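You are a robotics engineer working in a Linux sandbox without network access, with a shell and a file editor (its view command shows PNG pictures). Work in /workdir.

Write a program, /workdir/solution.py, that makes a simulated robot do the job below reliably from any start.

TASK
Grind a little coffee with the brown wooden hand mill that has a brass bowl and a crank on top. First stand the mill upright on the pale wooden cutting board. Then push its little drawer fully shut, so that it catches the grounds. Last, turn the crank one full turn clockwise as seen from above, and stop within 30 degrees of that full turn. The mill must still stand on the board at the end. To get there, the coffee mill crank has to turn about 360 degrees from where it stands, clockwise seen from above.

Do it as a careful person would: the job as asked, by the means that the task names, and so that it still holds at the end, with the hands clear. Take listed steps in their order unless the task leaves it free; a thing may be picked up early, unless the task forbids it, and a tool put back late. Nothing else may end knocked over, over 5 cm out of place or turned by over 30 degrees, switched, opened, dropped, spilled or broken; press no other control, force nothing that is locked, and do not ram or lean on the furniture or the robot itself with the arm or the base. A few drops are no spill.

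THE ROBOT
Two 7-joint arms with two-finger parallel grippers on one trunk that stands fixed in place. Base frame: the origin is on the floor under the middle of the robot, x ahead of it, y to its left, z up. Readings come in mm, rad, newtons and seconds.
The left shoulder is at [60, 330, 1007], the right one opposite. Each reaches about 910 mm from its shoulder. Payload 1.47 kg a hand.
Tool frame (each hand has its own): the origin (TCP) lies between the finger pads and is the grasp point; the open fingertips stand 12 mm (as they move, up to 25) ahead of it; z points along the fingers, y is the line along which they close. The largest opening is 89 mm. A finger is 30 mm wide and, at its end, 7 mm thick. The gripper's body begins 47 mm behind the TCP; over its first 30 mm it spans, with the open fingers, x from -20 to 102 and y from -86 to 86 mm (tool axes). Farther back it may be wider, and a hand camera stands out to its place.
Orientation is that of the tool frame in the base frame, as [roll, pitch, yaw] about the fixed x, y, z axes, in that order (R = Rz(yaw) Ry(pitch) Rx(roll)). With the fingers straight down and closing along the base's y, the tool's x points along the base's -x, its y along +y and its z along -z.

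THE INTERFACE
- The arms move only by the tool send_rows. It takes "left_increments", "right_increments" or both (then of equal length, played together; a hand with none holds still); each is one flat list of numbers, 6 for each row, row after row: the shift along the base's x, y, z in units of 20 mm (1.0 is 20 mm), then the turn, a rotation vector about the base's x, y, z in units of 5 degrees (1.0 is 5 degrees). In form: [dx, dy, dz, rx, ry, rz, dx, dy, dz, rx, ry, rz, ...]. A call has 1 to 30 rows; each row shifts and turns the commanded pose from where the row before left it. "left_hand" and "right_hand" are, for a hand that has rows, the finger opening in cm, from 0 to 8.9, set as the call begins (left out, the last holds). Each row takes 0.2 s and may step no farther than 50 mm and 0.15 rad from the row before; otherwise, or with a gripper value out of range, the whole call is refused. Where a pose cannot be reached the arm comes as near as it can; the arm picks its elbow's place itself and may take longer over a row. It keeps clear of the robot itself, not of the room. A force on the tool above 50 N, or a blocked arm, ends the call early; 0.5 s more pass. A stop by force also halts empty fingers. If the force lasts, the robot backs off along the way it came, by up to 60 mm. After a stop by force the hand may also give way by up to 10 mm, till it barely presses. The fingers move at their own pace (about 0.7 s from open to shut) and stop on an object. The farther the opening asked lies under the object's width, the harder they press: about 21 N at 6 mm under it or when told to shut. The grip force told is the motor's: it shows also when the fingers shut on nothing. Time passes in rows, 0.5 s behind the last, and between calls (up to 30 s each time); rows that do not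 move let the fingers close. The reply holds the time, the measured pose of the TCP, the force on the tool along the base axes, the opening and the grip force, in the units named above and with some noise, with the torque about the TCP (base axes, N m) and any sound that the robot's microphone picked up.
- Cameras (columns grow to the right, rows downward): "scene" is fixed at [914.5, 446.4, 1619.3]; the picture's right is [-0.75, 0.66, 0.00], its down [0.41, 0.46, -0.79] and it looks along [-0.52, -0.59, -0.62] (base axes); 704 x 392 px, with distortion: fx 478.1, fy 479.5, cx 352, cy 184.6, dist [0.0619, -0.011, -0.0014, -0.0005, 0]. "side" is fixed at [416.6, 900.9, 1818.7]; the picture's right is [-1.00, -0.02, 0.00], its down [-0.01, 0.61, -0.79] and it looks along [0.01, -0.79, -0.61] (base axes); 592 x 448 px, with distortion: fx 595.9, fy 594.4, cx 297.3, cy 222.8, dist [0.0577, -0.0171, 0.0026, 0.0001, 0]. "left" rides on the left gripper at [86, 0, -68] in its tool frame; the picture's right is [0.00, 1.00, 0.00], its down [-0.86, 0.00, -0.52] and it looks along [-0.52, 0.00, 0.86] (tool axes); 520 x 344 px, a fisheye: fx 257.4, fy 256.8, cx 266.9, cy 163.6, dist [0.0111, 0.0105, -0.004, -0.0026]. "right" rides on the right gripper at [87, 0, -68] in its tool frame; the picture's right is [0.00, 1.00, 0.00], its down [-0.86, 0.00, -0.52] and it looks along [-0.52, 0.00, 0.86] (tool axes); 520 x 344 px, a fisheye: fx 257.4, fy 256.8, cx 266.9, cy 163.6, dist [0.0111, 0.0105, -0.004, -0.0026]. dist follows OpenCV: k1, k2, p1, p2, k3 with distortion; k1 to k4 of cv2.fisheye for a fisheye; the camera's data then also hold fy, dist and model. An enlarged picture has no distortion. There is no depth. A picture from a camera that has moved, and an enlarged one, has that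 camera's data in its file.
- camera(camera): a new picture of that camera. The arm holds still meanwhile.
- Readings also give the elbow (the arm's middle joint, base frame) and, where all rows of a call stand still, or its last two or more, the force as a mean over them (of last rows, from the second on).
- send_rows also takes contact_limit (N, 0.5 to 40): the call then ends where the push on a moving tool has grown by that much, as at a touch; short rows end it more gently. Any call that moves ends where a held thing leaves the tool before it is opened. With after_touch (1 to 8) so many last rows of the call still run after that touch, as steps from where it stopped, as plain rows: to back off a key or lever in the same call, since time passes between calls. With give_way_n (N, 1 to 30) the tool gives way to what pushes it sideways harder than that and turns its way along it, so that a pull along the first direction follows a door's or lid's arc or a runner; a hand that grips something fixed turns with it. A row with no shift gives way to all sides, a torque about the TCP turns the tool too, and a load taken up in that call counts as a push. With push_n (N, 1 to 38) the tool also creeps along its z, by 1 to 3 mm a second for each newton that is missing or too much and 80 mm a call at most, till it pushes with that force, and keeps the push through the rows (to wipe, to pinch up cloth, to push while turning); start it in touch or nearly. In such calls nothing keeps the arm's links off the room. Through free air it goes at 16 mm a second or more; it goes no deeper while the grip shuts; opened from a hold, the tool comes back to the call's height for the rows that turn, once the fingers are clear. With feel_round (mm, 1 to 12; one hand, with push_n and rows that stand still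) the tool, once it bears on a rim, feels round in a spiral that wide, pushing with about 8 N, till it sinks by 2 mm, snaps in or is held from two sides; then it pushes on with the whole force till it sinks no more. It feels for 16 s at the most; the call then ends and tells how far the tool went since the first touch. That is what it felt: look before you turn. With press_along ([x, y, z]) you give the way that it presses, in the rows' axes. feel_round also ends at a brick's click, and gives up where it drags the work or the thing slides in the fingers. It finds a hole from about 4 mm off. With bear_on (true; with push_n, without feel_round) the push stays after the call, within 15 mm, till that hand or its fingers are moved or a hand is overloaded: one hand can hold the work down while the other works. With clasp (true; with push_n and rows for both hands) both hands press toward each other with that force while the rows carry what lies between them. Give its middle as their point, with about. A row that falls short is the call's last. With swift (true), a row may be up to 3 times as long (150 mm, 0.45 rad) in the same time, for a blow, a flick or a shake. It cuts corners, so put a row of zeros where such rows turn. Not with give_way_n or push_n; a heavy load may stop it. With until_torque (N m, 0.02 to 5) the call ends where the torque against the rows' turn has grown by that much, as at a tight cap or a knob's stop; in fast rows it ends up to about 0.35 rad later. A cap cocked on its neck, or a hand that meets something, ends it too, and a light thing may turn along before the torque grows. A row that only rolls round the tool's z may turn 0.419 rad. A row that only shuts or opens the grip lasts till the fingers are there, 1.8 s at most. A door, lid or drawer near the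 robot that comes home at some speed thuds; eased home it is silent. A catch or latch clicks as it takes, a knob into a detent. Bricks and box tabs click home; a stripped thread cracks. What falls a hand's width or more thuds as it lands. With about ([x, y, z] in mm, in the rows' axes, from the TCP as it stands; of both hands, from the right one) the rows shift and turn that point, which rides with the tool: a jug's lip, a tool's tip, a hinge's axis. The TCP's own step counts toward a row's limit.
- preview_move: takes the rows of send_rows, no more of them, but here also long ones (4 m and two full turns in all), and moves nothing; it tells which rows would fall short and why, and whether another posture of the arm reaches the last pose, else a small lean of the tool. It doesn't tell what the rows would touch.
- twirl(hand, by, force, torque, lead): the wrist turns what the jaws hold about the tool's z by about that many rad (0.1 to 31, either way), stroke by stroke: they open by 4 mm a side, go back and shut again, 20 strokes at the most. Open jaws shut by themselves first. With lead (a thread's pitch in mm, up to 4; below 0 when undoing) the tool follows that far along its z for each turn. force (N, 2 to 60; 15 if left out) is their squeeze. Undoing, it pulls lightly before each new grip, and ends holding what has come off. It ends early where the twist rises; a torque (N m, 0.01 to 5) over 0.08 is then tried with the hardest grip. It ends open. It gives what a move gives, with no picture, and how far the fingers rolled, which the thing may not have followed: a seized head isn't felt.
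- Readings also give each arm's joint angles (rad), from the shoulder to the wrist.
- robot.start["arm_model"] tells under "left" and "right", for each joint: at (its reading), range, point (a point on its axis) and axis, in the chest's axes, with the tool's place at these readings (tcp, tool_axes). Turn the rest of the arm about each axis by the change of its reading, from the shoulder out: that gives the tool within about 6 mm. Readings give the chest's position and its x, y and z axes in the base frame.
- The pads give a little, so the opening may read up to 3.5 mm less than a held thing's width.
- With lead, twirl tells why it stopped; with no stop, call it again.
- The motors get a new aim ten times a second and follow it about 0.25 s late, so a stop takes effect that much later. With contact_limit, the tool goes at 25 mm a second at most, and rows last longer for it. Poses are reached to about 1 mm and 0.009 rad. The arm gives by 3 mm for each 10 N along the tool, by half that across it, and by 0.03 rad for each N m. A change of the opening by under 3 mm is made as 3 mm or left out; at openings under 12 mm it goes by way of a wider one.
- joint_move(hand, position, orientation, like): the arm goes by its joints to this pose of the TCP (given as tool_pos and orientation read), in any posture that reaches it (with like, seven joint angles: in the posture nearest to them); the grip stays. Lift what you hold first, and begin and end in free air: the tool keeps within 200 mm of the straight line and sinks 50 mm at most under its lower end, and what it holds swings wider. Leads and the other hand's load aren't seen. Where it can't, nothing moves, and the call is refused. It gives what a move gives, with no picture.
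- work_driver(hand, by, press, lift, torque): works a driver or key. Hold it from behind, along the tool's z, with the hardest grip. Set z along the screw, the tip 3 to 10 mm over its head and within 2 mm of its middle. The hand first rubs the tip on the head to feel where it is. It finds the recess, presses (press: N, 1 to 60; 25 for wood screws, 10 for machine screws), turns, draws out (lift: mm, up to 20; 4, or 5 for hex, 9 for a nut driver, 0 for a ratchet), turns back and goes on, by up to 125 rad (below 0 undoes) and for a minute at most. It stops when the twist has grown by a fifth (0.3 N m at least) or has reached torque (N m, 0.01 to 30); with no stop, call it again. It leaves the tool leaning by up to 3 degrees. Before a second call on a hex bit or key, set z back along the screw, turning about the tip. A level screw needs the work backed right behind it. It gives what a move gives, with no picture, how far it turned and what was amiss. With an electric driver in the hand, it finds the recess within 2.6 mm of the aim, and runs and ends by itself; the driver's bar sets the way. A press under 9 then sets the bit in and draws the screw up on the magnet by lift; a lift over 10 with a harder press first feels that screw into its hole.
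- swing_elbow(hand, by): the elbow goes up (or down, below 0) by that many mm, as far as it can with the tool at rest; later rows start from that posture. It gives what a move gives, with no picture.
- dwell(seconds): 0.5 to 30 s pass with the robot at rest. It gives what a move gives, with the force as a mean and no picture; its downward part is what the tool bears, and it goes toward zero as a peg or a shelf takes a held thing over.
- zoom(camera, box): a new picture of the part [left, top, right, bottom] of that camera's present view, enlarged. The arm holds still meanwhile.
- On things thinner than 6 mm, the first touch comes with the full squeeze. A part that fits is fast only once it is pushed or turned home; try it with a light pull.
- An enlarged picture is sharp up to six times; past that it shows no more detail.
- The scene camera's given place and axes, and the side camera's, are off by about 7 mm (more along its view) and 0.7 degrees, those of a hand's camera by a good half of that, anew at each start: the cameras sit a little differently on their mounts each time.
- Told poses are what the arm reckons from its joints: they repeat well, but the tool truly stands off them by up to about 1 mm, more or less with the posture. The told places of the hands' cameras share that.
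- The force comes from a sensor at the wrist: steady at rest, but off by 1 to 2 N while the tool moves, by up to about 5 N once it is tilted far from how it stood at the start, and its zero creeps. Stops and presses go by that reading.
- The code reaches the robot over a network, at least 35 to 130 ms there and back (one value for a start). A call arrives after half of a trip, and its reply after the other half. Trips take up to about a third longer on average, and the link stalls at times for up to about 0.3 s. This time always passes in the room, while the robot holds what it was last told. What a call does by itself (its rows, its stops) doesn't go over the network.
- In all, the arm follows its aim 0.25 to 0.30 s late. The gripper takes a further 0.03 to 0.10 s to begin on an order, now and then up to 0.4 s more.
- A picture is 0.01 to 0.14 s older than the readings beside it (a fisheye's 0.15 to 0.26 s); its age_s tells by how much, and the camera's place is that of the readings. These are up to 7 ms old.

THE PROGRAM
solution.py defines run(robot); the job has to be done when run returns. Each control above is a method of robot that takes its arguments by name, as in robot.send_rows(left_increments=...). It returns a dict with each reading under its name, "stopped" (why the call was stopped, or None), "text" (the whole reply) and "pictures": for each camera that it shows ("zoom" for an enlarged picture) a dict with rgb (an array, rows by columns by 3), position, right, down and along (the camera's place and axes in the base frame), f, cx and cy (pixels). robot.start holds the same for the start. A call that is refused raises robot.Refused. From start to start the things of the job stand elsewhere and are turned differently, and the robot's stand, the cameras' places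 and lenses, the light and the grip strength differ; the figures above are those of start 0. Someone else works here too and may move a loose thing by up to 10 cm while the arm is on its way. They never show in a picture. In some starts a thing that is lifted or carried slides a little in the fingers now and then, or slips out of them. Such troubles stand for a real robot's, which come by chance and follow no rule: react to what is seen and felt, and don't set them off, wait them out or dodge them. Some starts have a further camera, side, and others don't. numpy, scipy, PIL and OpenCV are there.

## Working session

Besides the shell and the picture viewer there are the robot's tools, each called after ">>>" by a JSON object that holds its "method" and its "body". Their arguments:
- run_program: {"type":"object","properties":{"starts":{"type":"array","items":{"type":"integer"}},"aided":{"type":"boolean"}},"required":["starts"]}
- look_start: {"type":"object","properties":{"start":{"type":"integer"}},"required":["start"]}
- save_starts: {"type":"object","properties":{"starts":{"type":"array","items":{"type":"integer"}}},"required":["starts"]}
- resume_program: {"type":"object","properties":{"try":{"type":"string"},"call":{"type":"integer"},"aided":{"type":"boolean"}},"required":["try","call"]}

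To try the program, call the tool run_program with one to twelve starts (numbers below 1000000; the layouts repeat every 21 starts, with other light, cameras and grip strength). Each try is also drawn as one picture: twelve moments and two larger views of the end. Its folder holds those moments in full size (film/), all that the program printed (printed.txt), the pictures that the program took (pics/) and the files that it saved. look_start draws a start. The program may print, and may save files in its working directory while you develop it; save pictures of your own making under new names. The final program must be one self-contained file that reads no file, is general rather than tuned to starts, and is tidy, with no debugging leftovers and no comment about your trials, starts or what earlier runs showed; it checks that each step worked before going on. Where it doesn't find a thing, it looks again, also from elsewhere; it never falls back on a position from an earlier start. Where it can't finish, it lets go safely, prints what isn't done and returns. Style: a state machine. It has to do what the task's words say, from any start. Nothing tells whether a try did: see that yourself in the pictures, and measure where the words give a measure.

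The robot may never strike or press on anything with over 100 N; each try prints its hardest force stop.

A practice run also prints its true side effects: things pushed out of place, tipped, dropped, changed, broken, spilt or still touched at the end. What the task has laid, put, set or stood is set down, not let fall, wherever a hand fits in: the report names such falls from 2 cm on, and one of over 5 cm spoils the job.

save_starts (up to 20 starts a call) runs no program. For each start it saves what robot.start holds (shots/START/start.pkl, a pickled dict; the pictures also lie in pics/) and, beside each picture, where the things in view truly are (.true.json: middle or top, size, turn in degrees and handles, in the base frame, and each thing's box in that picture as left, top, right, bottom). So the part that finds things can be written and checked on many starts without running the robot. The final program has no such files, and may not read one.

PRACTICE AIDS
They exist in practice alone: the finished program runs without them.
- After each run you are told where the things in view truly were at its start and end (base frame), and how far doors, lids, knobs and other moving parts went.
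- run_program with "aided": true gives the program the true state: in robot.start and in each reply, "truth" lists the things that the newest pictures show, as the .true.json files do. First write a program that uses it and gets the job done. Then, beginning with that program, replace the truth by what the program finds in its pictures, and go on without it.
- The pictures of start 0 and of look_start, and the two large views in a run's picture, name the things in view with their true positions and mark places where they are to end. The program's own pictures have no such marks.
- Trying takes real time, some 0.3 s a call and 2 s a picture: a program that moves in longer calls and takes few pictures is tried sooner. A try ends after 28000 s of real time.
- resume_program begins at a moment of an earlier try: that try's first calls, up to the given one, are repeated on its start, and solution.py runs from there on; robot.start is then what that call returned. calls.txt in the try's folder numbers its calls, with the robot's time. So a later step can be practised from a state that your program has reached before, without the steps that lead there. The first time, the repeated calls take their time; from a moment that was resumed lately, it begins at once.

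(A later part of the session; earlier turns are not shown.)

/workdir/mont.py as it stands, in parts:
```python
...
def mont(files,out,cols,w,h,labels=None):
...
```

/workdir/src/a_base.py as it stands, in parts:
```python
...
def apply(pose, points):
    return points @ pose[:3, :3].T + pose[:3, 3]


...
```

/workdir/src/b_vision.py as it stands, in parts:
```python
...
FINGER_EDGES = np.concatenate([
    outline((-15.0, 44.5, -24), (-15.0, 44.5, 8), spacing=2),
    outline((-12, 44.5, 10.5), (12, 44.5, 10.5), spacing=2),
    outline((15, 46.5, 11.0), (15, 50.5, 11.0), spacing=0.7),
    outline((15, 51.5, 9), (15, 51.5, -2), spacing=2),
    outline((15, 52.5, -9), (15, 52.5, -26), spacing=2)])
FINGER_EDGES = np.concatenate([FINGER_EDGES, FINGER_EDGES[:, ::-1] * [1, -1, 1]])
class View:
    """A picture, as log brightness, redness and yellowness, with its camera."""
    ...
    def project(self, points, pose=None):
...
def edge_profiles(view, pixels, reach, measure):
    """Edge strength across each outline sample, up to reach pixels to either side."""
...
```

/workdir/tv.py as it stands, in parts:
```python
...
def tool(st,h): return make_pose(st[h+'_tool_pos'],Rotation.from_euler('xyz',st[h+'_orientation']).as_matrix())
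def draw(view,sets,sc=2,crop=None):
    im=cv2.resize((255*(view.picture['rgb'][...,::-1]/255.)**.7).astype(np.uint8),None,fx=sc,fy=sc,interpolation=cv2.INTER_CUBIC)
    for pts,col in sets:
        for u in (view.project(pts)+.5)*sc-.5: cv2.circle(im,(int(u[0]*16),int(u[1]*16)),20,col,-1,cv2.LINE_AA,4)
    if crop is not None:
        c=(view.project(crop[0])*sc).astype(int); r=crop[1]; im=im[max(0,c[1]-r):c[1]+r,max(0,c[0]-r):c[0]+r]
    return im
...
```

```bash
cd /workdir && ls && cat src/a_base.py
```

```text
col.py
exp1.py
exp2.py
exp3.py
exp4.py
geo.py
k1.py
last.sh
lib.py
mont.py
pics
runs
shots
solution.py
src
start0
t1.py
tab.py
tv.py
v
"""Stand the hand mill on the cutting board, shut its drawer and turn its crank once, clockwise.

Lengths are in mm, angles in rad, forces in N. The mill's own frame has its origin in the middle
of its foot, z up, and the drawer opening along -y.
"""
from dataclasses import dataclass, replace
from enum import Enum, auto
from itertools import product

import cv2
import numpy as np
from scipy import ndimage
from scipy.spatial.transform import Rotation

UP = np.array([0.0, 0.0, 1.0])
DEG = np.pi / 180
HANDS = ("left", "right")

WORKTOP_Z = 935.0
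BOARD_HALF = np.array([65.0, 100.0])
BOARD_THICKNESS = 9.0

BOX_HALF, BOX_TOP = 60.0, 95.0
DRAWER_HALF, DRAWER_BOTTOM, DRAWER_TOP, DRAWER_TRAVEL = 46.5, 13.0, 55.0, 70.0
PULL_RADIUS, PULL_LENGTH, PULL_Z = 8.0, 15.0, 34.5
RIM_RADIUS, RIM_Z, BOWL_SLOPE = 50.0, 145.0, 15.5 * DEG
BOWL_PROFILE = ((95.0, 18.0), (104.0, 30.0), (113.0, 41.0), (129.0, 45.5), (145.0, 50.0))
BAR_HALF, BAR_TOP = 4.0, 149.0
CRANK_RADIUS, CRANK_HALF, CRANK_TOP = 78.0, 6.0, 165.0
KNOB_PROFILE = ((165.0, 5.0), (184.0, 12.5), (197.0, 14.0), (210.0, 5.0))

FULL_OPENING = 89.0


# ---------------------------------------------------------------- geometry

def unit(v):
    v = np.asarray(v, float)
    return v / np.linalg.norm(v, axis=-1, keepdims=True)


def wrap(angle):
    return (angle + np.pi) % (2 * np.pi) - np.pi


def heading(angle):
    """Level unit vector(s) at this angle from the x axis."""
    return np.stack([np.cos(angle), np.sin(angle), np.zeros_like(angle)], -1)


def ramp(value, low, high):
    return np.clip((value - low) / (high - low), 0.0, 1.0)


def make_pose(position=(0, 0, 0), axes=np.eye(3)):
    pose = np.eye(4)
    pose[:3, :3], pose[:3, 3] = axes, position
    return pose


def turn(rotation_vector):
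    return Rotation.from_rotvec(rotation_vector).as_matrix()


def level_pose(position, yaw):
    return make_pose(position, turn(UP * yaw))


def shifted(pose, offset):
    return make_pose(pose[:3, 3] + offset, pose[:3, :3])


def apply(pose, points):
    return points @ pose[:3, :3].T + pose[:3, 3]


def unapply(pose, points):
    return (points - pose[:3, 3]) @ pose[:3, :3]


def difference(start, end):
    """Shift and rotation vector, in base axes, that lead from one pose to the other."""
    return end[:3, 3] - start[:3, 3], Rotation.from_matrix(end[:3, :3] @ start[:3, :3].T).as_rotvec()


def subdivide(poses, step, turn_step):
    """The poses after the first, with more in between so that no step is longer than given."""
    result = []
    for start, end in zip(poses, poses[1:]):
        shift, twist = difference(start, end)
        count = int(np.ceil(max(np.linalg.norm(shift) / step, np.linalg.norm(twist) / turn_step, 1e-6)))
        result += [make_pose(start[:3, 3] + shift * s, turn(twist * s) @ start[:3, :3])
                   for s in np.arange(1, count + 1) / count]
    return result


def tool_axes(azimuth, tilt, roll=0.0):
    """Fingers tilted from straight down toward the azimuth; at roll 0 the camera is on top."""
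    ahead = heading(azimuth)
    z = ahead * np.sin(tilt) - UP * np.cos(tilt)
    x = ahead * np.cos(tilt) + UP * np.sin(tilt)
    return np.column_stack([x, np.cross(z, x), z]) @ turn(UP * roll)


@dataclass
class Block:
    """A cuboid between two corners, given in the frame of a pose."""
    pose: np.ndarray
    low: tuple
    high: tuple

    def distance(self, points):
        local = unapply(self.pose, points)
        gap = np.maximum(self.low - local, local - self.high)
        return np.linalg.norm(np.maximum(gap, 0), axis=-1) + np.minimum(gap.max(-1), 0)

    def hides(self, points, eye):
        local = unapply(self.pose, points)
        ray = unapply(self.pose, eye) - local + 1e-9
        a, b = (np.add(self.low, 0.6) - local) / ray, (np.add(self.high, -0.6) - local) / ray
        return np.maximum(np.minimum(a, b).max(-1), 0) < np.minimum(np.maximum(a, b).min(-1), 1)

    def surface(self, spacing):
        ticks = [np.linspace(a, b, int(np.ceil((b - a) / spacing)) + 1) for a, b in zip(self.low, self.high)]
        grid = np.array(list(product(*ticks)))
        return apply(self.pose, grid[((grid == self.low) | (grid == self.high)).any(1)])


@dataclass
class Round:
    """A body of revolution about the z axis of a pose, given as (height, radius) pairs."""
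    pose: np.ndarray
    profile: tuple

    def distance(self, points):
        local = unapply(self.pose, points)
        heights, radii = np.transpose(self.profile)
        across = np.hypot(local[..., 0], local[..., 1]) - np.interp(local[..., 2], heights, radii)
        along = np.maximum(heights[0] - local[..., 2], local[..., 2] - heights[-1])
        return np.hypot(np.maximum(across, 0), np.maximum(along, 0)) + np.minimum(np.maximum(across, along), 0)

    def hides(self, points, eye):
        local = unapply(self.pose, points)
        ray = unapply(self.pose, eye) - local + 1e-9
        hidden = np.zeros(points.shape[:-1], bool)
        for height, radius in self.profile:
            share = (height - 0.5 - local[..., 2]) / ray[..., 2]
            crossing = local[..., :2] + ray[..., :2] * share[..., None]
            hidden |= (share > 0) & (np.linalg.norm(crossing, axis=-1) < radius)
        return hidden


def finger_blocks(pose, opening):
    """The two fingers; they move forward as they close."""
    tip = np.interp(opening, (0, 30, 60, FULL_OPENING), (24.5, 23.0, 19.0, 11.5))
    near = opening / 2
    return [Block(pose, (-15, near, tip - 42), (15, near + 7.5, tip)),
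            Block(pose, (-15, -near - 7.5, tip - 42), (15, -near, tip))]


def palm_blocks(pose, opening):
    """Finger links, gripper body, the box on its back, camera bracket and camera."""
    near = opening / 2
    return [Block(pose, (-16, near, -40), (16, near + 26, -16)),
            Block(pose, (-16, -near - 26, -40), (16, -near, -16)),
            Block(pose, (-16, -near - 44, -75), (16, near + 44, -40)),
            Block(pose, (-30, -52, -140), (30, 52, -50)),
            Block(pose, (-58, -20, -135), (-30, 20, -80)),
            Block(pose, (30, -8, -125), (80, 8, -80)),
            Block(pose, (72, -18, -100), (112, 18, -58)),
            Block(pose, (-45, -45, -260), (45, 45, -140))]


def hidden_by(solids, points, eye):
    hidden = np.zeros(points.shape[:-1], bool)
    for solid in solids:
        hidden |= solid.hides(points, eye)
    return hidden


def distance_to(solids, points):
    return np.min([solid.distance(points) for solid in solids], axis=0)


def outline(*corners, closed=False, spacing=5.0):
    """Samples along a polyline: for each, a point and a second one a millimetre farther on."""
    corners = np.array(corners + corners[:1] if closed else corners, float)
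    samples = []
    for a, b in zip(corners, corners[1:]):
        count = max(1, round(np.linalg.norm(b - a) / spacing))
        points = a + np.outer((np.arange(count) + 0.5) / count, b - a)
        samples.append(np.stack([points, points + unit(b - a)], 1))
    return np.concatenate(samples)


def circle(centre, radius, count, u=(1, 0, 0), v=(0, 1, 0)):
    angles = np.arange(count)[:, None] * 2 * np.pi / count + [0, 1 / radius]
    return centre + radius * (np.cos(angles)[..., None] * u + np.sin(angles)[..., None] * v)


def rectangle(x0, x1, y0, y1, z, spacing=5.0):
    return outline((x0, y0, z), (x1, y0, z), (x1, y1, z), (x0, y1, z), closed=True, spacing=spacing)


def body_edges():
    h = BOX_HALF
    uprights = [outline((x, y, 4), (x, y, BOX_TOP), spacing=7) for x in (-h, h) for y in (-h, h)]
    bars = [outline((x, -48, BAR_TOP), (x, 48, BAR_TOP), spacing=7) for x in (-BAR_HALF, BAR_HALF)]
    return np.concatenate([rectangle(-h, h, -h, h, BOX_TOP), rectangle(-h, h, -h, h, 0, 8),
                           circle((0, 0, RIM_Z), RIM_RADIUS, 64), *uprights, *bars])


def drawer_edges():
    w, y = DRAWER_HALF, -BOX_HALF
    front = outline((-w, y, DRAWER_BOTTOM), (w, y, DRAWER_BOTTOM), (w, y, DRAWER_TOP), (-w, y, DRAWER_TOP),
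                    closed=True)
    sides = [outline((x, y, z), (x, y + DRAWER_TRAVEL, z)) for x in (-w, w) for z in (DRAWER_BOTTOM, DRAWER_TOP)]
    pull = circle((0, y - PULL_LENGTH + 1, PULL_Z), PULL_RADIUS, 20, v=(0, 0, 1))
    return np.concatenate([front, pull, *sides])


def crank_edges():
    height, radius = KNOB_PROFILE[2]
    return np.concatenate([rectangle(-7, CRANK_RADIUS + 7, -CRANK_HALF, CRANK_HALF, CRANK_TOP - 1),
                           circle((CRANK_RADIUS, 0, height), radius, 24)])


BODY_EDGES, DRAWER_EDGES, CRANK_EDGES = body_edges(), drawer_edges(), crank_edges()


@dataclass
class Mill:
    pose: np.ndarray
    drawer: float   # how far it stands out
    crank: float    # its angle in the mill's frame, anticlockwise from x

    @property
    def foot(self):
        return self.pose[:3, 3]

    @property
    def yaw(self):
        return np.arctan2(self.pose[1, 0], self.pose[0, 0])

    @property
    def tilt(self):
        return np.arccos(min(1.0, self.pose[2, 2]))

    @property
    def drawer_pose(self):
        return self.pose @ make_pose((0, -self.drawer, 0))

    @property
    def crank_pose(self):
        return self.pose @ level_pose((0, 0, 0), self.crank)

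    def changed(self, by):
        """The mill after a shift (3), a rotation about its foot (3), a drawer slide and a crank turn."""
        return Mill(make_pose(self.foot + by[:3], turn(by[3:6]) @ self.pose[:3, :3]),
                    self.drawer + by[6], self.crank + by[7])

    def edges(self):
        return np.concatenate([apply(self.pose, BODY_EDGES), apply(self.drawer_pose, DRAWER_EDGES),
                               apply(self.crank_pose, CRANK_EDGES)])

    def parts(self):
        h = BOX_HALF
        return {
            "box": Block(self.pose, (-h, -h, 0), (h, h, BOX_TOP)),
            "drawer": Block(self.drawer_pose, (-DRAWER_HALF, -h, DRAWER_BOTTOM), (DRAWER_HALF, 20, DRAWER_TOP)),
            "pull": Block(self.drawer_pose, (-6, -h - PULL_LENGTH + 2, PULL_Z - 6), (6, -h, PULL_Z + 6)),
            "bowl": Round(self.pose, BOWL_PROFILE),
            "bar": Block(self.pose, (-BAR_HALF, -RIM_RADIUS, RIM_Z), (BAR_HALF, RIM_RADIUS, BAR_TOP)),
            "arm": Block(self.crank_pose, (-7, -CRANK_HALF, CRANK_TOP - 5), (CRANK_RADIUS + 7, CRANK_HALF, CRANK_TOP - 1)),
            "knob": Round(self.crank_pose @ make_pose((CRANK_RADIUS, 0, 0)), KNOB_PROFILE),
        }

    def solids(self, but=()):
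        return [solid for name, solid in self.parts().items() if name not in but]

    def footprint(self):
        """Points round the box and the open drawer, in the mill's frame."""
        h = BOX_HALF
        return np.concatenate([rectangle(-h, h, -h, h, 0, 12)[:, 0],
                               rectangle(-DRAWER_HALF, DRAWER_HALF, -h - self.drawer - 8, -h, 0, 12)[:, 0]])


@dataclass
class Board:
    pose: np.ndarray    # the middle of its top

    @property
    def middle(self):
        return self.pose[:3, 3]

    @property
    def yaw(self):
        return np.arctan2(self.pose[1, 0], self.pose[0, 0])

    def changed(self, by):
        return Board(level_pose(self.middle + [by[0], by[1], 0], self.yaw + by[2]))

    def edges(self, eye):
        """Its outline as seen from the eye, anticlockwise: lower edges on the sides that show."""
        x, y = BOARD_HALF
        samples = rectangle(-x, x, -y, y, 0)
        outward = np.cross(samples[:, 1] - samples[:, 0], UP)
        shows = np.sum((unapply(self.pose, eye) - samples[:, 0]) * outward, axis=1) > 0
        samples[shows, :, 2] -= BOARD_THICKNESS
        return apply(self.pose, samples)

    def solid(self):
        return Block(self.pose, (*-BOARD_HALF, -BOARD_THICKNESS), (*BOARD_HALF, 0))

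    def overhang(self, mill):
        """How far the corners of the mill's foot stand out over the board's edge (below 0: inside)."""
        corners = apply(mill.pose, BOX_HALF * np.array([[1, 1, 0], [1, -1, 0], [-1, 1, 0], [-1, -1, 0]]))
        return float((np.abs(unapply(self.pose, corners)[:, :2]) - BOARD_HALF).max())
```

```bash
cd /workdir && cat src/b_vision.py
```

```text
# ---------------------------------------------------------------- vision

MAP_STEP = 3.0
MAP_X = np.arange(440.0, 960.0, MAP_STEP)
MAP_Y = np.arange(-560.0, 560.0, MAP_STEP)
MAP_POINTS = np.stack([*np.meshgrid(MAP_X, MAP_Y, indexing="ij"), np.zeros((len(MAP_X), len(MAP_Y)))], -1)

# The silhouette of the open finger on the tool's +y side, as its own camera sees it.
FINGER_EDGES = np.concatenate([
    outline((-15.0, 44.5, -24), (-15.0, 44.5, 8), spacing=2),
    outline((-12, 44.5, 10.5), (12, 44.5, 10.5), spacing=2),
    outline((15, 46.5, 11.0), (15, 50.5, 11.0), spacing=0.7),
    outline((15, 51.5, 9), (15, 51.5, -2), spacing=2),
    outline((15, 52.5, -9), (15, 52.5, -26), spacing=2)])
FINGER_EDGES = np.concatenate([FINGER_EDGES, FINGER_EDGES[:, ::-1] * [1, -1, 1]])


class View:
    """A picture, as log brightness, redness and yellowness, with its camera."""

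    def __init__(self, picture, mount=np.zeros(6), tool=None, opening=FULL_OPENING):
        self.picture, self.tool = picture, tool
        self.given = make_pose(picture["position"], np.column_stack([picture[k] for k in ("right", "down", "along")]))
        self.pose = self.camera(mount)
        self.eye = self.pose[:3, 3]
        self.own_hand = [] if tool is None else finger_blocks(tool, opening) + palm_blocks(tool, opening)[:4]
        log = np.log(cv2.GaussianBlur(picture["rgb"].astype(np.float32), (0, 0), 0.7) + 8)
        red = log[..., 0] - log[..., 1]
        self.colour = np.dstack([log[..., 1], red, log[..., 1] - log[..., 2] - 1.3 * red]).astype(np.float32)

    def camera(self, mount):
        """The camera's pose, if it sits off its given place by this shift and rotation."""
        return self.given @ make_pose(mount[:3], turn(mount[3:]))

    def project(self, points, pose=None):
        p = self.picture
        x, y, z = np.moveaxis(unapply(self.pose if pose is None else pose, points), -1, 0)
        k = p.get("dist")
        if p.get("model") == "fisheye":
            radius = np.hypot(x, y) + 1e-9
            angle = np.minimum(np.arctan2(radius, z), 1.5)
            scale = angle * np.polyval([k[3], k[2], k[1], k[0], 1], angle ** 2) / radius
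            x, y = x * scale, y * scale
        else:
            x, y = x / np.maximum(z, 1), y / np.maximum(z, 1)
            if k is not None:
                r2 = np.minimum(x * x + y * y, 2.0)
                scale = np.polyval([k[4], k[1], k[0], 1], r2)
                x, y = (x * scale + 2 * k[2] * x * y + k[3] * (r2 + 2 * x * x),
                        y * scale + 2 * k[3] * x * y + k[2] * (r2 + 2 * y * y))
        return np.stack([p["cx"] + p["f"] * x, p["cy"] + p.get("fy", p["f"]) * y], -1)

    def sample(self, pixels):
        flat = pixels.reshape(len(pixels), -1, 2).astype(np.float32)
        values = cv2.remap(self.colour, flat, None, cv2.INTER_LINEAR, borderMode=cv2.BORDER_REPLICATE)
        return values.reshape(*pixels.shape[:-1], 3)

    def in_frame(self, pixels):
        height, width = self.colour.shape[:2]
        inside = ((pixels > 2) & (pixels < [width - 3, height - 3])).all(-1)
        if self.picture.get("model") == "fisheye":
            inside &= np.linalg.norm(pixels - [width / 2, height / 2], axis=-1) < 0.52 * width
        return inside

    def shows(self, points, solids=()):
        return self.in_frame(self.project(points)) & ~hidden_by([*self.own_hand, *solids], points, self.eye)

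    def level(self, z, solids=()):
        """The picture laid on the map's grid at this height, and where on it the camera sees."""
        points = MAP_POINTS + UP * z
        return self.sample(self.project(points)), self.shows(points, solids)

    def worktop_colour(self):
        """The commonest colour among the bright and warm things at the worktop's height."""
        colour, seen = self.level(WORKTOP_Z)
        colour = colour[seen & (MAP_POINTS[..., 0] > 600) & (MAP_POINTS[..., 0] < 820)]
        if len(colour) < 200:
            return None
        colour = colour[colour[:, 0] > np.percentile(colour[:, 0], 85) - 0.5]
        warmth = colour[:, 2] + 2.3 * colour[:, 1]
        colour = colour[warmth > np.percentile(warmth, 85) - 0.3]
        middle = np.median(colour, axis=0)
        return np.median(colour[colour[:, 2] < middle[2] + 0.04], axis=0)


def any_edge(gradient):
    return np.linalg.norm(gradient * [1.0, 1.5, 1.0], axis=-1)


def dark_inside(gradient):
    return np.maximum(gradient[..., 0], 0)


def yellow_inside(gradient):
    return np.maximum(-6 * gradient[..., 2], 0)


def edge_profiles(view, pixels, reach, measure):
    """Edge strength across each outline sample, up to reach pixels to either side."""
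    along = unit(pixels[:, 1] - pixels[:, 0] + 1e-9)
    normal = np.column_stack([-along[:, 1], along[:, 0]])
    offsets = np.arange(-reach - 1, reach + 1.1, 0.5)
    across = pixels[:, None, 0] + offsets[:, None] * normal[:, None]
    colour = np.mean([view.sample(across + side * along[:, None]) for side in (-1.5, 0, 1.5)], axis=0)
    return normal, offsets[2:-2], measure(colour[:, 4:] - colour[:, :-4])


def fit_outlines(views, project, visible, spread, measure, reaches):
    """Move a model until its outline lies on the edges in the pictures.

    project(view, change) gives the outline samples in pixels, visible(view, change) tells which of
    them count, and spread is how far each parameter may be expected to change. The search across
    the outline narrows by reaches (mm). Returns the change, and the share of samples on an edge.
    """
    spread = np.asarray(spread, float)
    change = np.zeros(len(spread))
    support = 0.0
    for reach in reaches:
        slopes, misses, weights = [], [], []
        for view in views:
            chosen = visible(view, change)
            if chosen.sum() < 5:
                continue
            pixels = project(view, change)[chosen]
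            zoom = np.percentile(np.linalg.norm(pixels[:, 1] - pixels[:, 0], axis=1), 80)
            width = max(reach * zoom, 1.5)
            normal, offsets, strength = edge_profiles(view, pixels, np.ceil(2 * width), measure)
            before, middle, after = strength[:, :-2], strength[:, 1:-1], strength[:, 2:]
            merit = np.where((middle >= before) & (middle > after), np.sqrt(np.minimum(middle, 0.6)), 0)
            merit *= (middle > 0.06) * np.exp(-0.5 * (offsets[1:-1] / width) ** 2)
            pick = (np.arange(len(pixels)), merit.argmax(1))
            bend = np.minimum(before[pick] - 2 * middle[pick] + after[pick], -1e-6)
            miss = offsets[1:-1][pick[1]] + 0.25 * np.clip((before[pick] - after[pick]) / bend, -1, 1)
            noise = max(0.7, 0.6 * zoom)
            slope = [np.sum((project(view, change + step)[chosen, 0] - pixels[:, 0]) * normal, axis=1) * 1e3
                     for step in np.diag(spread) * 1e-3]
            slopes.append(np.transpose(slope) / noise)
            misses.append(miss / noise)
            weights.append(np.minimum(middle[pick] / 0.3, 1) * (merit[pick] > 0))
        if not slopes:
            return change, 0.0
        slope, miss, weight = np.concatenate(slopes), np.concatenate(misses), np.concatenate(weights)
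        step = np.zeros(len(spread))
        for tolerance in np.linspace(max(reach, 1.0), 1.0, 5):
            trust = 0.15 * weight / (1 + ((miss - slope @ step) / tolerance) ** 2)
            step = np.linalg.solve(slope.T @ (slope * trust[:, None]) + np.eye(len(spread)),
                                   slope.T @ (trust * miss) - change / spread)
        change = change + step * spread
        support = float(np.mean((weight > 0.4) & (np.abs(miss - slope @ step) < 1.5)))
    return change, support


def calibrate_mount(views):
    """How a hand's camera sits off its given place, from where it sees the open fingers."""
    def fingers(view, mount):
        return view.project(apply(view.tool, FINGER_EDGES), view.camera(mount))

    def contrast(shift):
        strengths = [edge_profiles(view, fingers(view, np.r_[shift, 0, 0, 0]), 2, dark_inside)[2] for view in views]
        return sum(np.minimum(strength.max(1), 0.5).mean() for strength in strengths)

    start = np.r_[max(product(np.arange(-9, 9.1, 1.5), np.arange(-9, 9.1, 1.5), np.arange(-12, 12.1, 3)),
                      key=contrast), 0, 0, 0]
    change, support = fit_outlines(views, lambda view, by: fingers(view, start + by),
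                                   lambda view, by: np.ones(len(FINGER_EDGES), bool),
                                   [3, 3, 4, 0.003, 0.003, 0.005], dark_inside, (2, 1.5, 1, 1))
    return start + change, support


def fit_mill(views, mill, spread, reaches=(7, 5, 3.5, 2.5, 1.5, 1.5), hands=()):
    def visible(view, by):
        moved = mill.changed(by)
        return view.shows(moved.edges()[:, 0], [*moved.solids(), *(b for b in hands if b.pose is not view.tool)])

    change, support = fit_outlines(views, lambda view, by: view.project(mill.changed(by).edges()),
                                   visible, spread, any_edge, reaches)
    return mill.changed(change), support


def fit_board(views, board, solids):
    def visible(view, by):
        points = board.changed(by).edges(view.eye)[:, 0]
        clear = view.shows(points, solids)
        for aside in heading(np.arange(4) * np.pi / 2) * 5:
            clear &= view.shows(points + aside, solids)
        return clear

    change, support = fit_outlines(views, lambda view, by: view.project(board.changed(by).edges(view.eye)),
                                   visible, [15, 15, 0.2], yellow_inside, (6, 4, 2.5, 2))
    return board.changed(change), support


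def stencil(yaw, x_half, y_low, y_high, size=135):
    """A turned rectangle on a patch of the map's grid."""
    ticks = np.arange(-size, size + 1, MAP_STEP)
    x, y = np.meshgrid(ticks, ticks, indexing="ij")
    u, v = x * np.cos(yaw) + y * np.sin(yaw), y * np.cos(yaw) - x * np.sin(yaw)
    return ((np.abs(u) <= x_half) & (v >= y_low) & (v <= y_high)).astype(np.float32)


def mean_under(grid, patch):
    return cv2.filter2D(grid.astype(np.float32), -1, patch / patch.sum(), borderType=cv2.BORDER_CONSTANT)


def peak(score):
    i, j = np.unravel_index(score.argmax(), score.shape)
    return float(score[i, j]), MAP_X[i], MAP_Y[j]


def wood_likeness(colour):
    return ramp(colour[..., 1], 0.07, 0.18) * ramp(colour[..., 1], 1.1, 0.8) * ramp(colour[..., 0], -0.2, -0.5)


def mill_likeness(colour):
    brass = ramp(colour[..., 2], 0.2, 0.35) * ramp(colour[..., 1], -0.25, -0.1)
    return np.maximum.reduce([wood_likeness(colour), brass, ramp(colour[..., 0], -1.2, -1.7)])


def filled_with_mill(views, heights):
    """On the map: +1 where the mill may fill all these heights, -1 where a camera sees it doesn't."""
    total, count = 0.0, 1e-6
    for view in views:
        levels = [view.level(z) for z in heights]
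        likeness = np.min([np.where(seen, mill_likeness(colour - view.worktop), 1) for colour, seen in levels], axis=0)
        weight = np.mean([seen for _, seen in levels], axis=0) * (2 - likeness)
        total, count = total + weight * (2 * likeness - 1), count + weight
    return total / np.maximum(count, 1)


def outline_strength(views, samples, solids, reach=2):
    """Mean edge strength along these samples, where the pictures show them."""
    strengths = [np.zeros(3)]
    for view in views:
        shown = view.shows(samples[:, 0], solids)
        if shown.any():
            strengths.append(edge_profiles(view, view.project(samples[shown]), reach, any_edge)[2].max(1))
    return float(np.minimum(np.concatenate(strengths), 0.5).mean())


def find_crank(views, mill):
    """The crank's angle at which a brass arm and a wooden knob show best."""
    def merit(angle):
        pose = replace(mill, crank=angle).crank_pose
        arm = apply(pose, np.array([[x, 0, CRANK_TOP] for x in range(15, 70, 5)]))
        knob = apply(pose, circle((CRANK_RADIUS, 0, 197), 8, 12)[:, 0])
        brass, wood = [0.0], [0.0]
        for view in views:
            brass += list(ramp((view.sample(view.project(arm)) - view.worktop)[view.shows(arm), 2], 0.0, 0.2))
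            wood += list(wood_likeness(view.sample(view.project(knob)) - view.worktop)[view.shows(knob)])
        return 4 * outline_strength(views, apply(pose, CRANK_EDGES), (), 1) + np.mean(brass) + np.mean(wood)

    return max(np.arange(-180, 180, 2) * DEG, key=merit)


def find_drawer(views, mill):
    """How far out the drawer's front and its brass pull show best."""
    def merit(travel):
        moved = replace(mill, drawer=travel)
        pull = apply(moved.drawer_pose, np.array([[x, -BOX_HALF - y, PULL_Z + 3] for x in (-4, 0, 4) for y in (4, 8, 12)]))
        brass = [0.0]
        for view in views:
            shown = view.shows(pull, moved.solids(but=("pull",)))
            brass += list(ramp((view.sample(view.project(pull)) - view.worktop)[shown, 2], 0.0, 0.25))
        return 4 * outline_strength(views, apply(moved.drawer_pose, DRAWER_EDGES), moved.solids(), 1) + np.mean(brass)

    return max(np.arange(0, DRAWER_TRAVEL + 1, 2.0), key=merit)


def mill_guesses(views, foot_z):
    """The four ways in which the mill may stand at the likeliest place, the likeliest first."""
    box = filled_with_mill(views, foot_z + np.array([12, 50, 88]))
    drawer = filled_with_mill(views, foot_z + np.array([20, 50]))
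    places = []
    for yaw in np.arange(0, 90, 5) * DEG:
        inside = stencil(yaw, 57, -57, 57)
        around = stencil(yaw, 78, -78, 78) - stencil(yaw, 64, -64, 64)
        places.append((*peak(mean_under(box, inside) - 0.7 * mean_under(box, around)), yaw))
    _, x, y, yaw = max(places)
    i, j = np.searchsorted(MAP_X, x), np.searchsorted(MAP_Y, y)
    yaws = sorted(yaw + np.arange(4) * np.pi / 2, key=lambda a: -mean_under(drawer, stencil(a, 42, -100, -66))[i, j])
    return [level_pose((x, y, foot_z), wrap(a)) for a in yaws]


def find_board(views, solids):
    """Search the worktop for a rectangle of the board's size that is yellower than its surroundings."""
    total, count = 0.0, 0.0
    for view in views:
        colour, seen = view.level(WORKTOP_Z + BOARD_THICKNESS, solids)
        colour -= view.worktop
        pale_wood = (colour[..., 0] > -0.9) & (np.abs(colour[..., 1]) < 0.2) & (colour[..., 2] < 0.35)
        total, count = total + seen * pale_wood * (2 * ramp(colour[..., 2], 0.02, 0.11) - 1), count + seen
    yellow = total / np.maximum(count, 1)
    x, y = BOARD_HALF
    places = []
    for yaw in np.arange(0, 180, 4) * DEG:
        inside = stencil(yaw, x - 2, 2 - y, y - 2, 150)
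        around = stencil(yaw, x + 22, -y - 22, y + 22, 150) - stencil(yaw, x + 3, -y - 3, y + 3, 150)
        places.append((*peak(mean_under(yellow, inside) - 0.6 * mean_under(yellow, around)), yaw))
    _, x, y, yaw = max(places)
    return fit_board(views, Board(level_pose((x, y, WORKTOP_Z + BOARD_THICKNESS), yaw)), solids)


class Worktop:
    """Where the worktop's front edge runs, and how far each spot is from other things on it."""

    def __init__(self, views, mill, board):
        bare, known = False, False
        for view in views:
            colour, seen = view.level(WORKTOP_Z, [*mill.solids(), board.solid()])
            colour = cv2.medianBlur(colour - view.worktop.astype(np.float32), 3)
            like = (colour[..., 0] > -0.85) & (np.abs(colour[..., 1] - 0.02) < 0.12) & (np.abs(colour[..., 2]) < 0.13)
            bare, known = bare | (seen & like), known | seen
        share = bare.sum(1) / np.maximum(known.sum(1), 1)
        self.edge = min(MAP_X[np.argmax(ndimage.minimum_filter1d(share, 15, origin=-7) > 0.75)],
                        mill.foot[0], board.middle[0])
        points = MAP_POINTS + UP * (WORKTOP_Z + 30)
        near_own = np.minimum(distance_to(mill.solids(), points), board.solid().distance(points - UP * 25)) < 14
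        taken = ndimage.binary_opening(~bare & ~near_own & (MAP_POINTS[..., 0] > self.edge + 20), iterations=2)
        self.room = ndimage.distance_transform_edt(~taken) * MAP_STEP

    def clearance(self, points):
        cells = (points[..., :2] - [MAP_X[0], MAP_Y[0]]) / MAP_STEP
        return ndimage.map_coordinates(self.room, np.moveaxis(cells, -1, 0), order=1, mode="nearest")
```

```bash
cd /workdir && cat tv.py && echo ------- && cat t1.py && echo ------- && cat lib.py && echo ---- && cat mont.py && cat last.sh
```

```text
import pickle,sys,time,glob
exec(open('src/a_base.py').read()+open('src/b_vision.py').read())
np.set_printoptions(precision=2,suppress=True,linewidth=200)
from mont import mont
def tool(st,h): return make_pose(st[h+'_tool_pos'],Rotation.from_euler('xyz',st[h+'_orientation']).as_matrix())
def draw(view,sets,sc=2,crop=None):
    im=cv2.resize((255*(view.picture['rgb'][...,::-1]/255.)**.7).astype(np.uint8),None,fx=sc,fy=sc,interpolation=cv2.INTER_CUBIC)
    for pts,col in sets:
        for u in (view.project(pts)+.5)*sc-.5: cv2.circle(im,(int(u[0]*16),int(u[1]*16)),20,col,-1,cv2.LINE_AA,4)
    if crop is not None:
        c=(view.project(crop[0])*sc).astype(int); r=crop[1]; im=im[max(0,c[1]-r):c[1]+r,max(0,c[0]-r):c[0]+r]
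    return im
def truemill(T):
    m=T['hand coffee mill']; return Mill(level_pose((*m['centre'][:2],m['foot_top_z'][0]),m['yaw']*DEG),T['coffee mill drawer']['now'],-T['coffee mill crank']['now']*DEG)
def merr(m,t): return np.r_[m.foot-t.foot,wrap(m.yaw-t.yaw)/DEG,m.tilt/DEG,m.drawer-t.drawer,wrap(m.crank-t.crank)/DEG]
-------
from tv import *
M=[];R=[]
for s in range(40):
    st=pickle.load(open(f'shots/{s}/start.pkl','rb'))
    for h in HANDS:
        v=View(st['pictures'][h],tool=tool(st,h)); t=time.time(); m,sup=calibrate_mount([v]); M.append(np.r_[m[:3],m[3:]/DEG,sup])
        px=v.project(apply(v.tool,FINGER_EDGES),v.camera(m)); n,o,g=edge_profiles(v,px,4,dark_inside); w=np.maximum(g-0.7*g.max(1,keepdims=True),0)+1e-9; R.append((w*o).sum(1)/w.sum(1))
M=np.array(M); print(time.time()-t,M.mean(0),M.std(0),M.min(0),M.max(0)); R=np.median(R,0); n=len(R)//2; print(R[:n]);print(R[n:])
-------
import numpy as np, pickle
from scipy.spatial.transform import Rotation as Rot
np.set_printoptions(precision=2,suppress=True,linewidth=200)
def unit(v):
    v=np.asarray(v,float); return v/np.linalg.norm(v)
def frame(z,xhint):
    z=unit(z); x=np.asarray(xhint,float); x=unit(x-z*(x@z)); return np.column_stack([x,np.cross(z,x),z])
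def tilted(az,tilt,roll=0):
    """az deg heading; tilt deg from straight down; roll 0: camera on the near/under side, 180: camera on the far/upper side"""
    a,t=np.radians(az),np.radians(tilt)
    h=np.array([np.cos(a),np.sin(a),0]); z=h*np.sin(t)+np.array([0,0,-np.cos(t)])
    x=-h*np.cos(t)+np.array([0,0,-np.sin(t)])
    return frame(z,x)@Rot.from_euler('z',roll,degrees=True).as_matrix()
class R:
    def __init__(s,robot):
        s.r=robot; s.last=dict(robot.start); s.truth={}; s.upd(robot.start)
    def upd(s,o):
        s.last.update(o); s.o=o
        t=o.get('truth')
        if t:
            for k in t: s.truth[k['name']]=k
        return o
    def pose(s,h): return np.array(s.last[h+'_tool_pos'],float),Rot.from_euler('xyz',s.last[h+'_orientation']).as_matrix()
    def rows(s,p0,R0,p,Rm,step=30,rstep=0.12):
        rv=Rot.from_matrix(Rm@R0.T).as_rotvec(); d=np.asarray(p,float)-p0
        n=int(max(1,np.ceil(np.linalg.norm(d)/step),np.ceil(np.linalg.norm(rv)/rstep)))
        return [list(np.r_[d/n/20,np.degrees(rv)/n/5])]*n
    def send(s,h,rows,w=None,**k):
        for i in range(0,len(rows),30):
            a={h+'_increments':[float(x) for r in rows[i:i+30] for x in r]}
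            if w is not None: a[h+'_hand']=w/10
            o=s.upd(s.r.send_rows(**a,**k))
            if o['stopped']: print('STOP',o['stopped']); break
        return o
    def move(s,h,p,Rm=None,w=None,step=30,rstep=0.12,**k):
        p0,R0=s.pose(h)
        if Rm is None: Rm=R0
        o=s.send(h,s.rows(p0,R0,p,Rm,step,rstep),w,**k)
        p1,R1=s.pose(h)
        print(h,'move err',p1-p,round(np.degrees(Rot.from_matrix(R1@Rm.T).magnitude()),2),'F',s.last[h+'_wrist_force'],'M',s.last[h+'_moment'],'w',s.last[h+'_width'],'t',s.last['time'],'q',s.last[h+'_joint angles'])
        return o
    def jmove(s,h,p,Rm,like=None):
        k={} if like is None else {'like':[float(x) for x in like]}
        o=s.upd(s.r.joint_move(hand=h,position=[float(x) for x in p],orientation=[float(x) for x in Rot.from_matrix(Rm).as_euler('xyz')],**k))
        p1,R1=s.pose(h)
        print(h,'jmove err',p1-p,'t',s.last['time'],'q',s.last[h+'_joint angles'])
        return o
    def grip(s,h,w):
        o=s.send(h,[[0]*6]*3,w); print(h,'grip',s.last[h+'_width'],s.last[h+'_finger_force'],'F',s.last[h+'_wrist_force'],'M',s.last[h+'_moment']); return o
    def zoomat(s,cam,c,rad):
        p=s.r.start['pictures'].get(cam) if cam in('scene','side') and cam in s.r.start['pictures'] else None
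        if p is None: p=s.upd(s.r.camera(camera=cam))['pictures'][cam]
        d=np.asarray(c)-p['position']; z=d@p['along']; x=d@p['right']/z; y=d@p['down']/z
        if p.get('model')=='fisheye':
            r=np.hypot(x,y); k=np.arctan(r)/r; x*=k;y*=k; z=np.linalg.norm(d)
        u=p['cx']+p['f']*x; v=p['cy']+p['f']*y; r=p['f']*rad/z
        H,W=p['rgb'].shape[:2]
        return s.upd(s.r.zoom(camera=cam,box=[int(max(0,u-r)),int(max(0,v-r)),int(min(W,u+r)),int(min(H,v+r))]))['pictures']['zoom']
def axrot(a,t):
    K=np.array([[0,-a[2],a[1]],[a[2],0,-a[0]],[-a[1],a[0],0]]); return np.eye(3)+np.sin(t)*K+(1-np.cos(t))*K@K
class Kin:
    def __init__(s,start,h):
        m=start['arm_model'][h]; C=np.array(start['chest axes'],float).T; c=np.array(start['chest position'])
        s.at=np.array(m['at']); s.lo,s.hi=np.array(m['range']).T
        s.pt=np.array(m['point'])@C.T+c; s.ax=np.array([unit(a) for a in m['axis']])@C.T
        s.tcp=C@m['tcp']+c; s.R=Rot.from_matrix(C@np.array(m['tool_axes']).T).as_matrix()
    def fk(s,q):
        Rm=np.eye(3); t=np.zeros(3); P=[];A=[]
        for i in range(7):
            P.append(Rm@s.pt[i]+t); A.append(Rm@s.ax[i])
            r=axrot(s.ax[i],q[i]-s.at[i]); t=t+Rm@(s.pt[i]-r@s.pt[i]); Rm=Rm@r
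        return Rm@s.tcp+t,Rm@s.R,np.array(P),np.array(A)
    def ik(s,p,Rm,q0,pref=None,it=80,mg=0.1):
        q=np.array(q0,float)
        for k in range(it):
            p1,R1,P,A=s.fk(q)
            e=np.r_[(p-p1)/300,Rot.from_matrix(Rm@R1.T).as_rotvec()]
            if np.linalg.norm(e)<1e-3 and (pref is None or k>it//2): return q,True
            J=np.vstack([np.cross(A,p1-P).T/300,A.T])
            Ji=J.T@np.linalg.inv(J@J.T+(1e-4+0.05*min(e@e,1))*np.eye(6))
            dq=Ji@e
            if pref is not None and k<it//2: dq+=(np.eye(7)-Ji@J)@(0.3*np.array([1,1,1,0,1,0,0])*(pref-q))
            q=np.clip(q+dq*min(1,0.4/np.abs(dq).max()),s.lo+mg,s.hi-mg)
        return q,False
    def best(s,p,Rm):
        p=np.asarray(p,float); d=p-s.pt[0]; az=np.arctan2(d[1],d[0])*s.ax[0][2]; out=[]
        for q7 in(-2.4,0,2.4):
            q0=np.array([az,0.3,0,1.5,0,1.2,q7]); q,ok=s.ik(p,Rm,q0,q0)
            if ok: out.append((np.sum((q-q0)[[0,2,4]]**2),q))
        return min(out,key=lambda a:a[0])[1] if out else None
def millframe(b):
    m=b.truth['hand coffee mill']; a=np.radians(m['yaw'])
    return np.array([m['centre'][0],m['centre'][1],m['foot_top_z'][0]]),axrot([0,0,1],a)
def goto(b,h,p,Rm):
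    q=Kin(b.r.start,h).best(p,Rm); print('ik',q)
    return b.jmove(h,p,Rm,q)
def show(b,cam='scene',rad=170):
    o,M=millframe(b); z=b.zoomat(cam,o+[0,0,110],rad)
    for k in ('hand coffee mill','coffee mill drawer','coffee mill crank','fruit board'):
        t=b.truth.get(k)
        if t: print('   T',k,t['centre'],t.get('yaw'),t.get('tilt'),t.get('now'))
    return z
----
import cv2,numpy as np,sys
def mont(files,out,cols,w,h,labels=None):
    ims=[]
    for i,f in enumerate(files):
        im=cv2.imread(f) if isinstance(f,str) else f
        if im is None: im=np.zeros((h,w,3),np.uint8)
        s=min(w/im.shape[1],h/im.shape[0]); im=cv2.resize(im,None,fx=s,fy=s,interpolation=cv2.INTER_AREA if s<1 else cv2.INTER_CUBIC)
        o=np.zeros((h,w,3),np.uint8); o[:im.shape[0],:im.shape[1]]=im[:h,:w]
        if labels: cv2.putText(o,str(labels[i]),(4,16),0,0.55,(0,255,0),2)
        ims.append(o)
    while len(ims)%cols: ims.append(np.zeros((h,w,3),np.uint8))
    cv2.imwrite(out,np.vstack([np.hstack(ims[i:i+cols]) for i in range(0,len(ims),cols)]))
if __name__=='__main__':
    mont([f'shots/{s}/pics/000_scene.png' for s in range(12)],'v/m1.png',3,640,380,list(range(12)))
    mont([f'shots/{s}/pics/000_scene.png' for s in range(12,24)],'v/m2.png',3,640,380,list(range(12,24)))
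#!/bin/bash
# usage: last.sh [start] -> dir of the newest run
ls -d runs/*_start${1:-*} | tail -1
```

```bash
cd /workdir && cat > t0.py <<'EOF'
from tv import *
ims=[]
for s in (0,3,5,9):
    st=pickle.load(open(f'shots/{s}/start.pkl','rb'))
    v=View(st['pictures']['left'],tool=tool(st,'left'))
    px=v.project(apply(v.tool,FINGER_EDGES)); n,o,g=edge_profiles(v,px,4,dark_inside)
    im=draw(v,[(apply(v.tool,FINGER_EDGES)[:,0],(0,0,255))],2)
    for p,d in zip(px[::3,0],n[::3]): cv2.line(im,tuple((p*2).astype(int).tolist()),tuple(((p+d*6)*2).astype(int).tolist()),(0,255,0),1)
    ims.append(im[250:,100:940])
mont(ims,'v/a.png',2,840,440)
EOF
python t0.py
```

```text
(no output)
```

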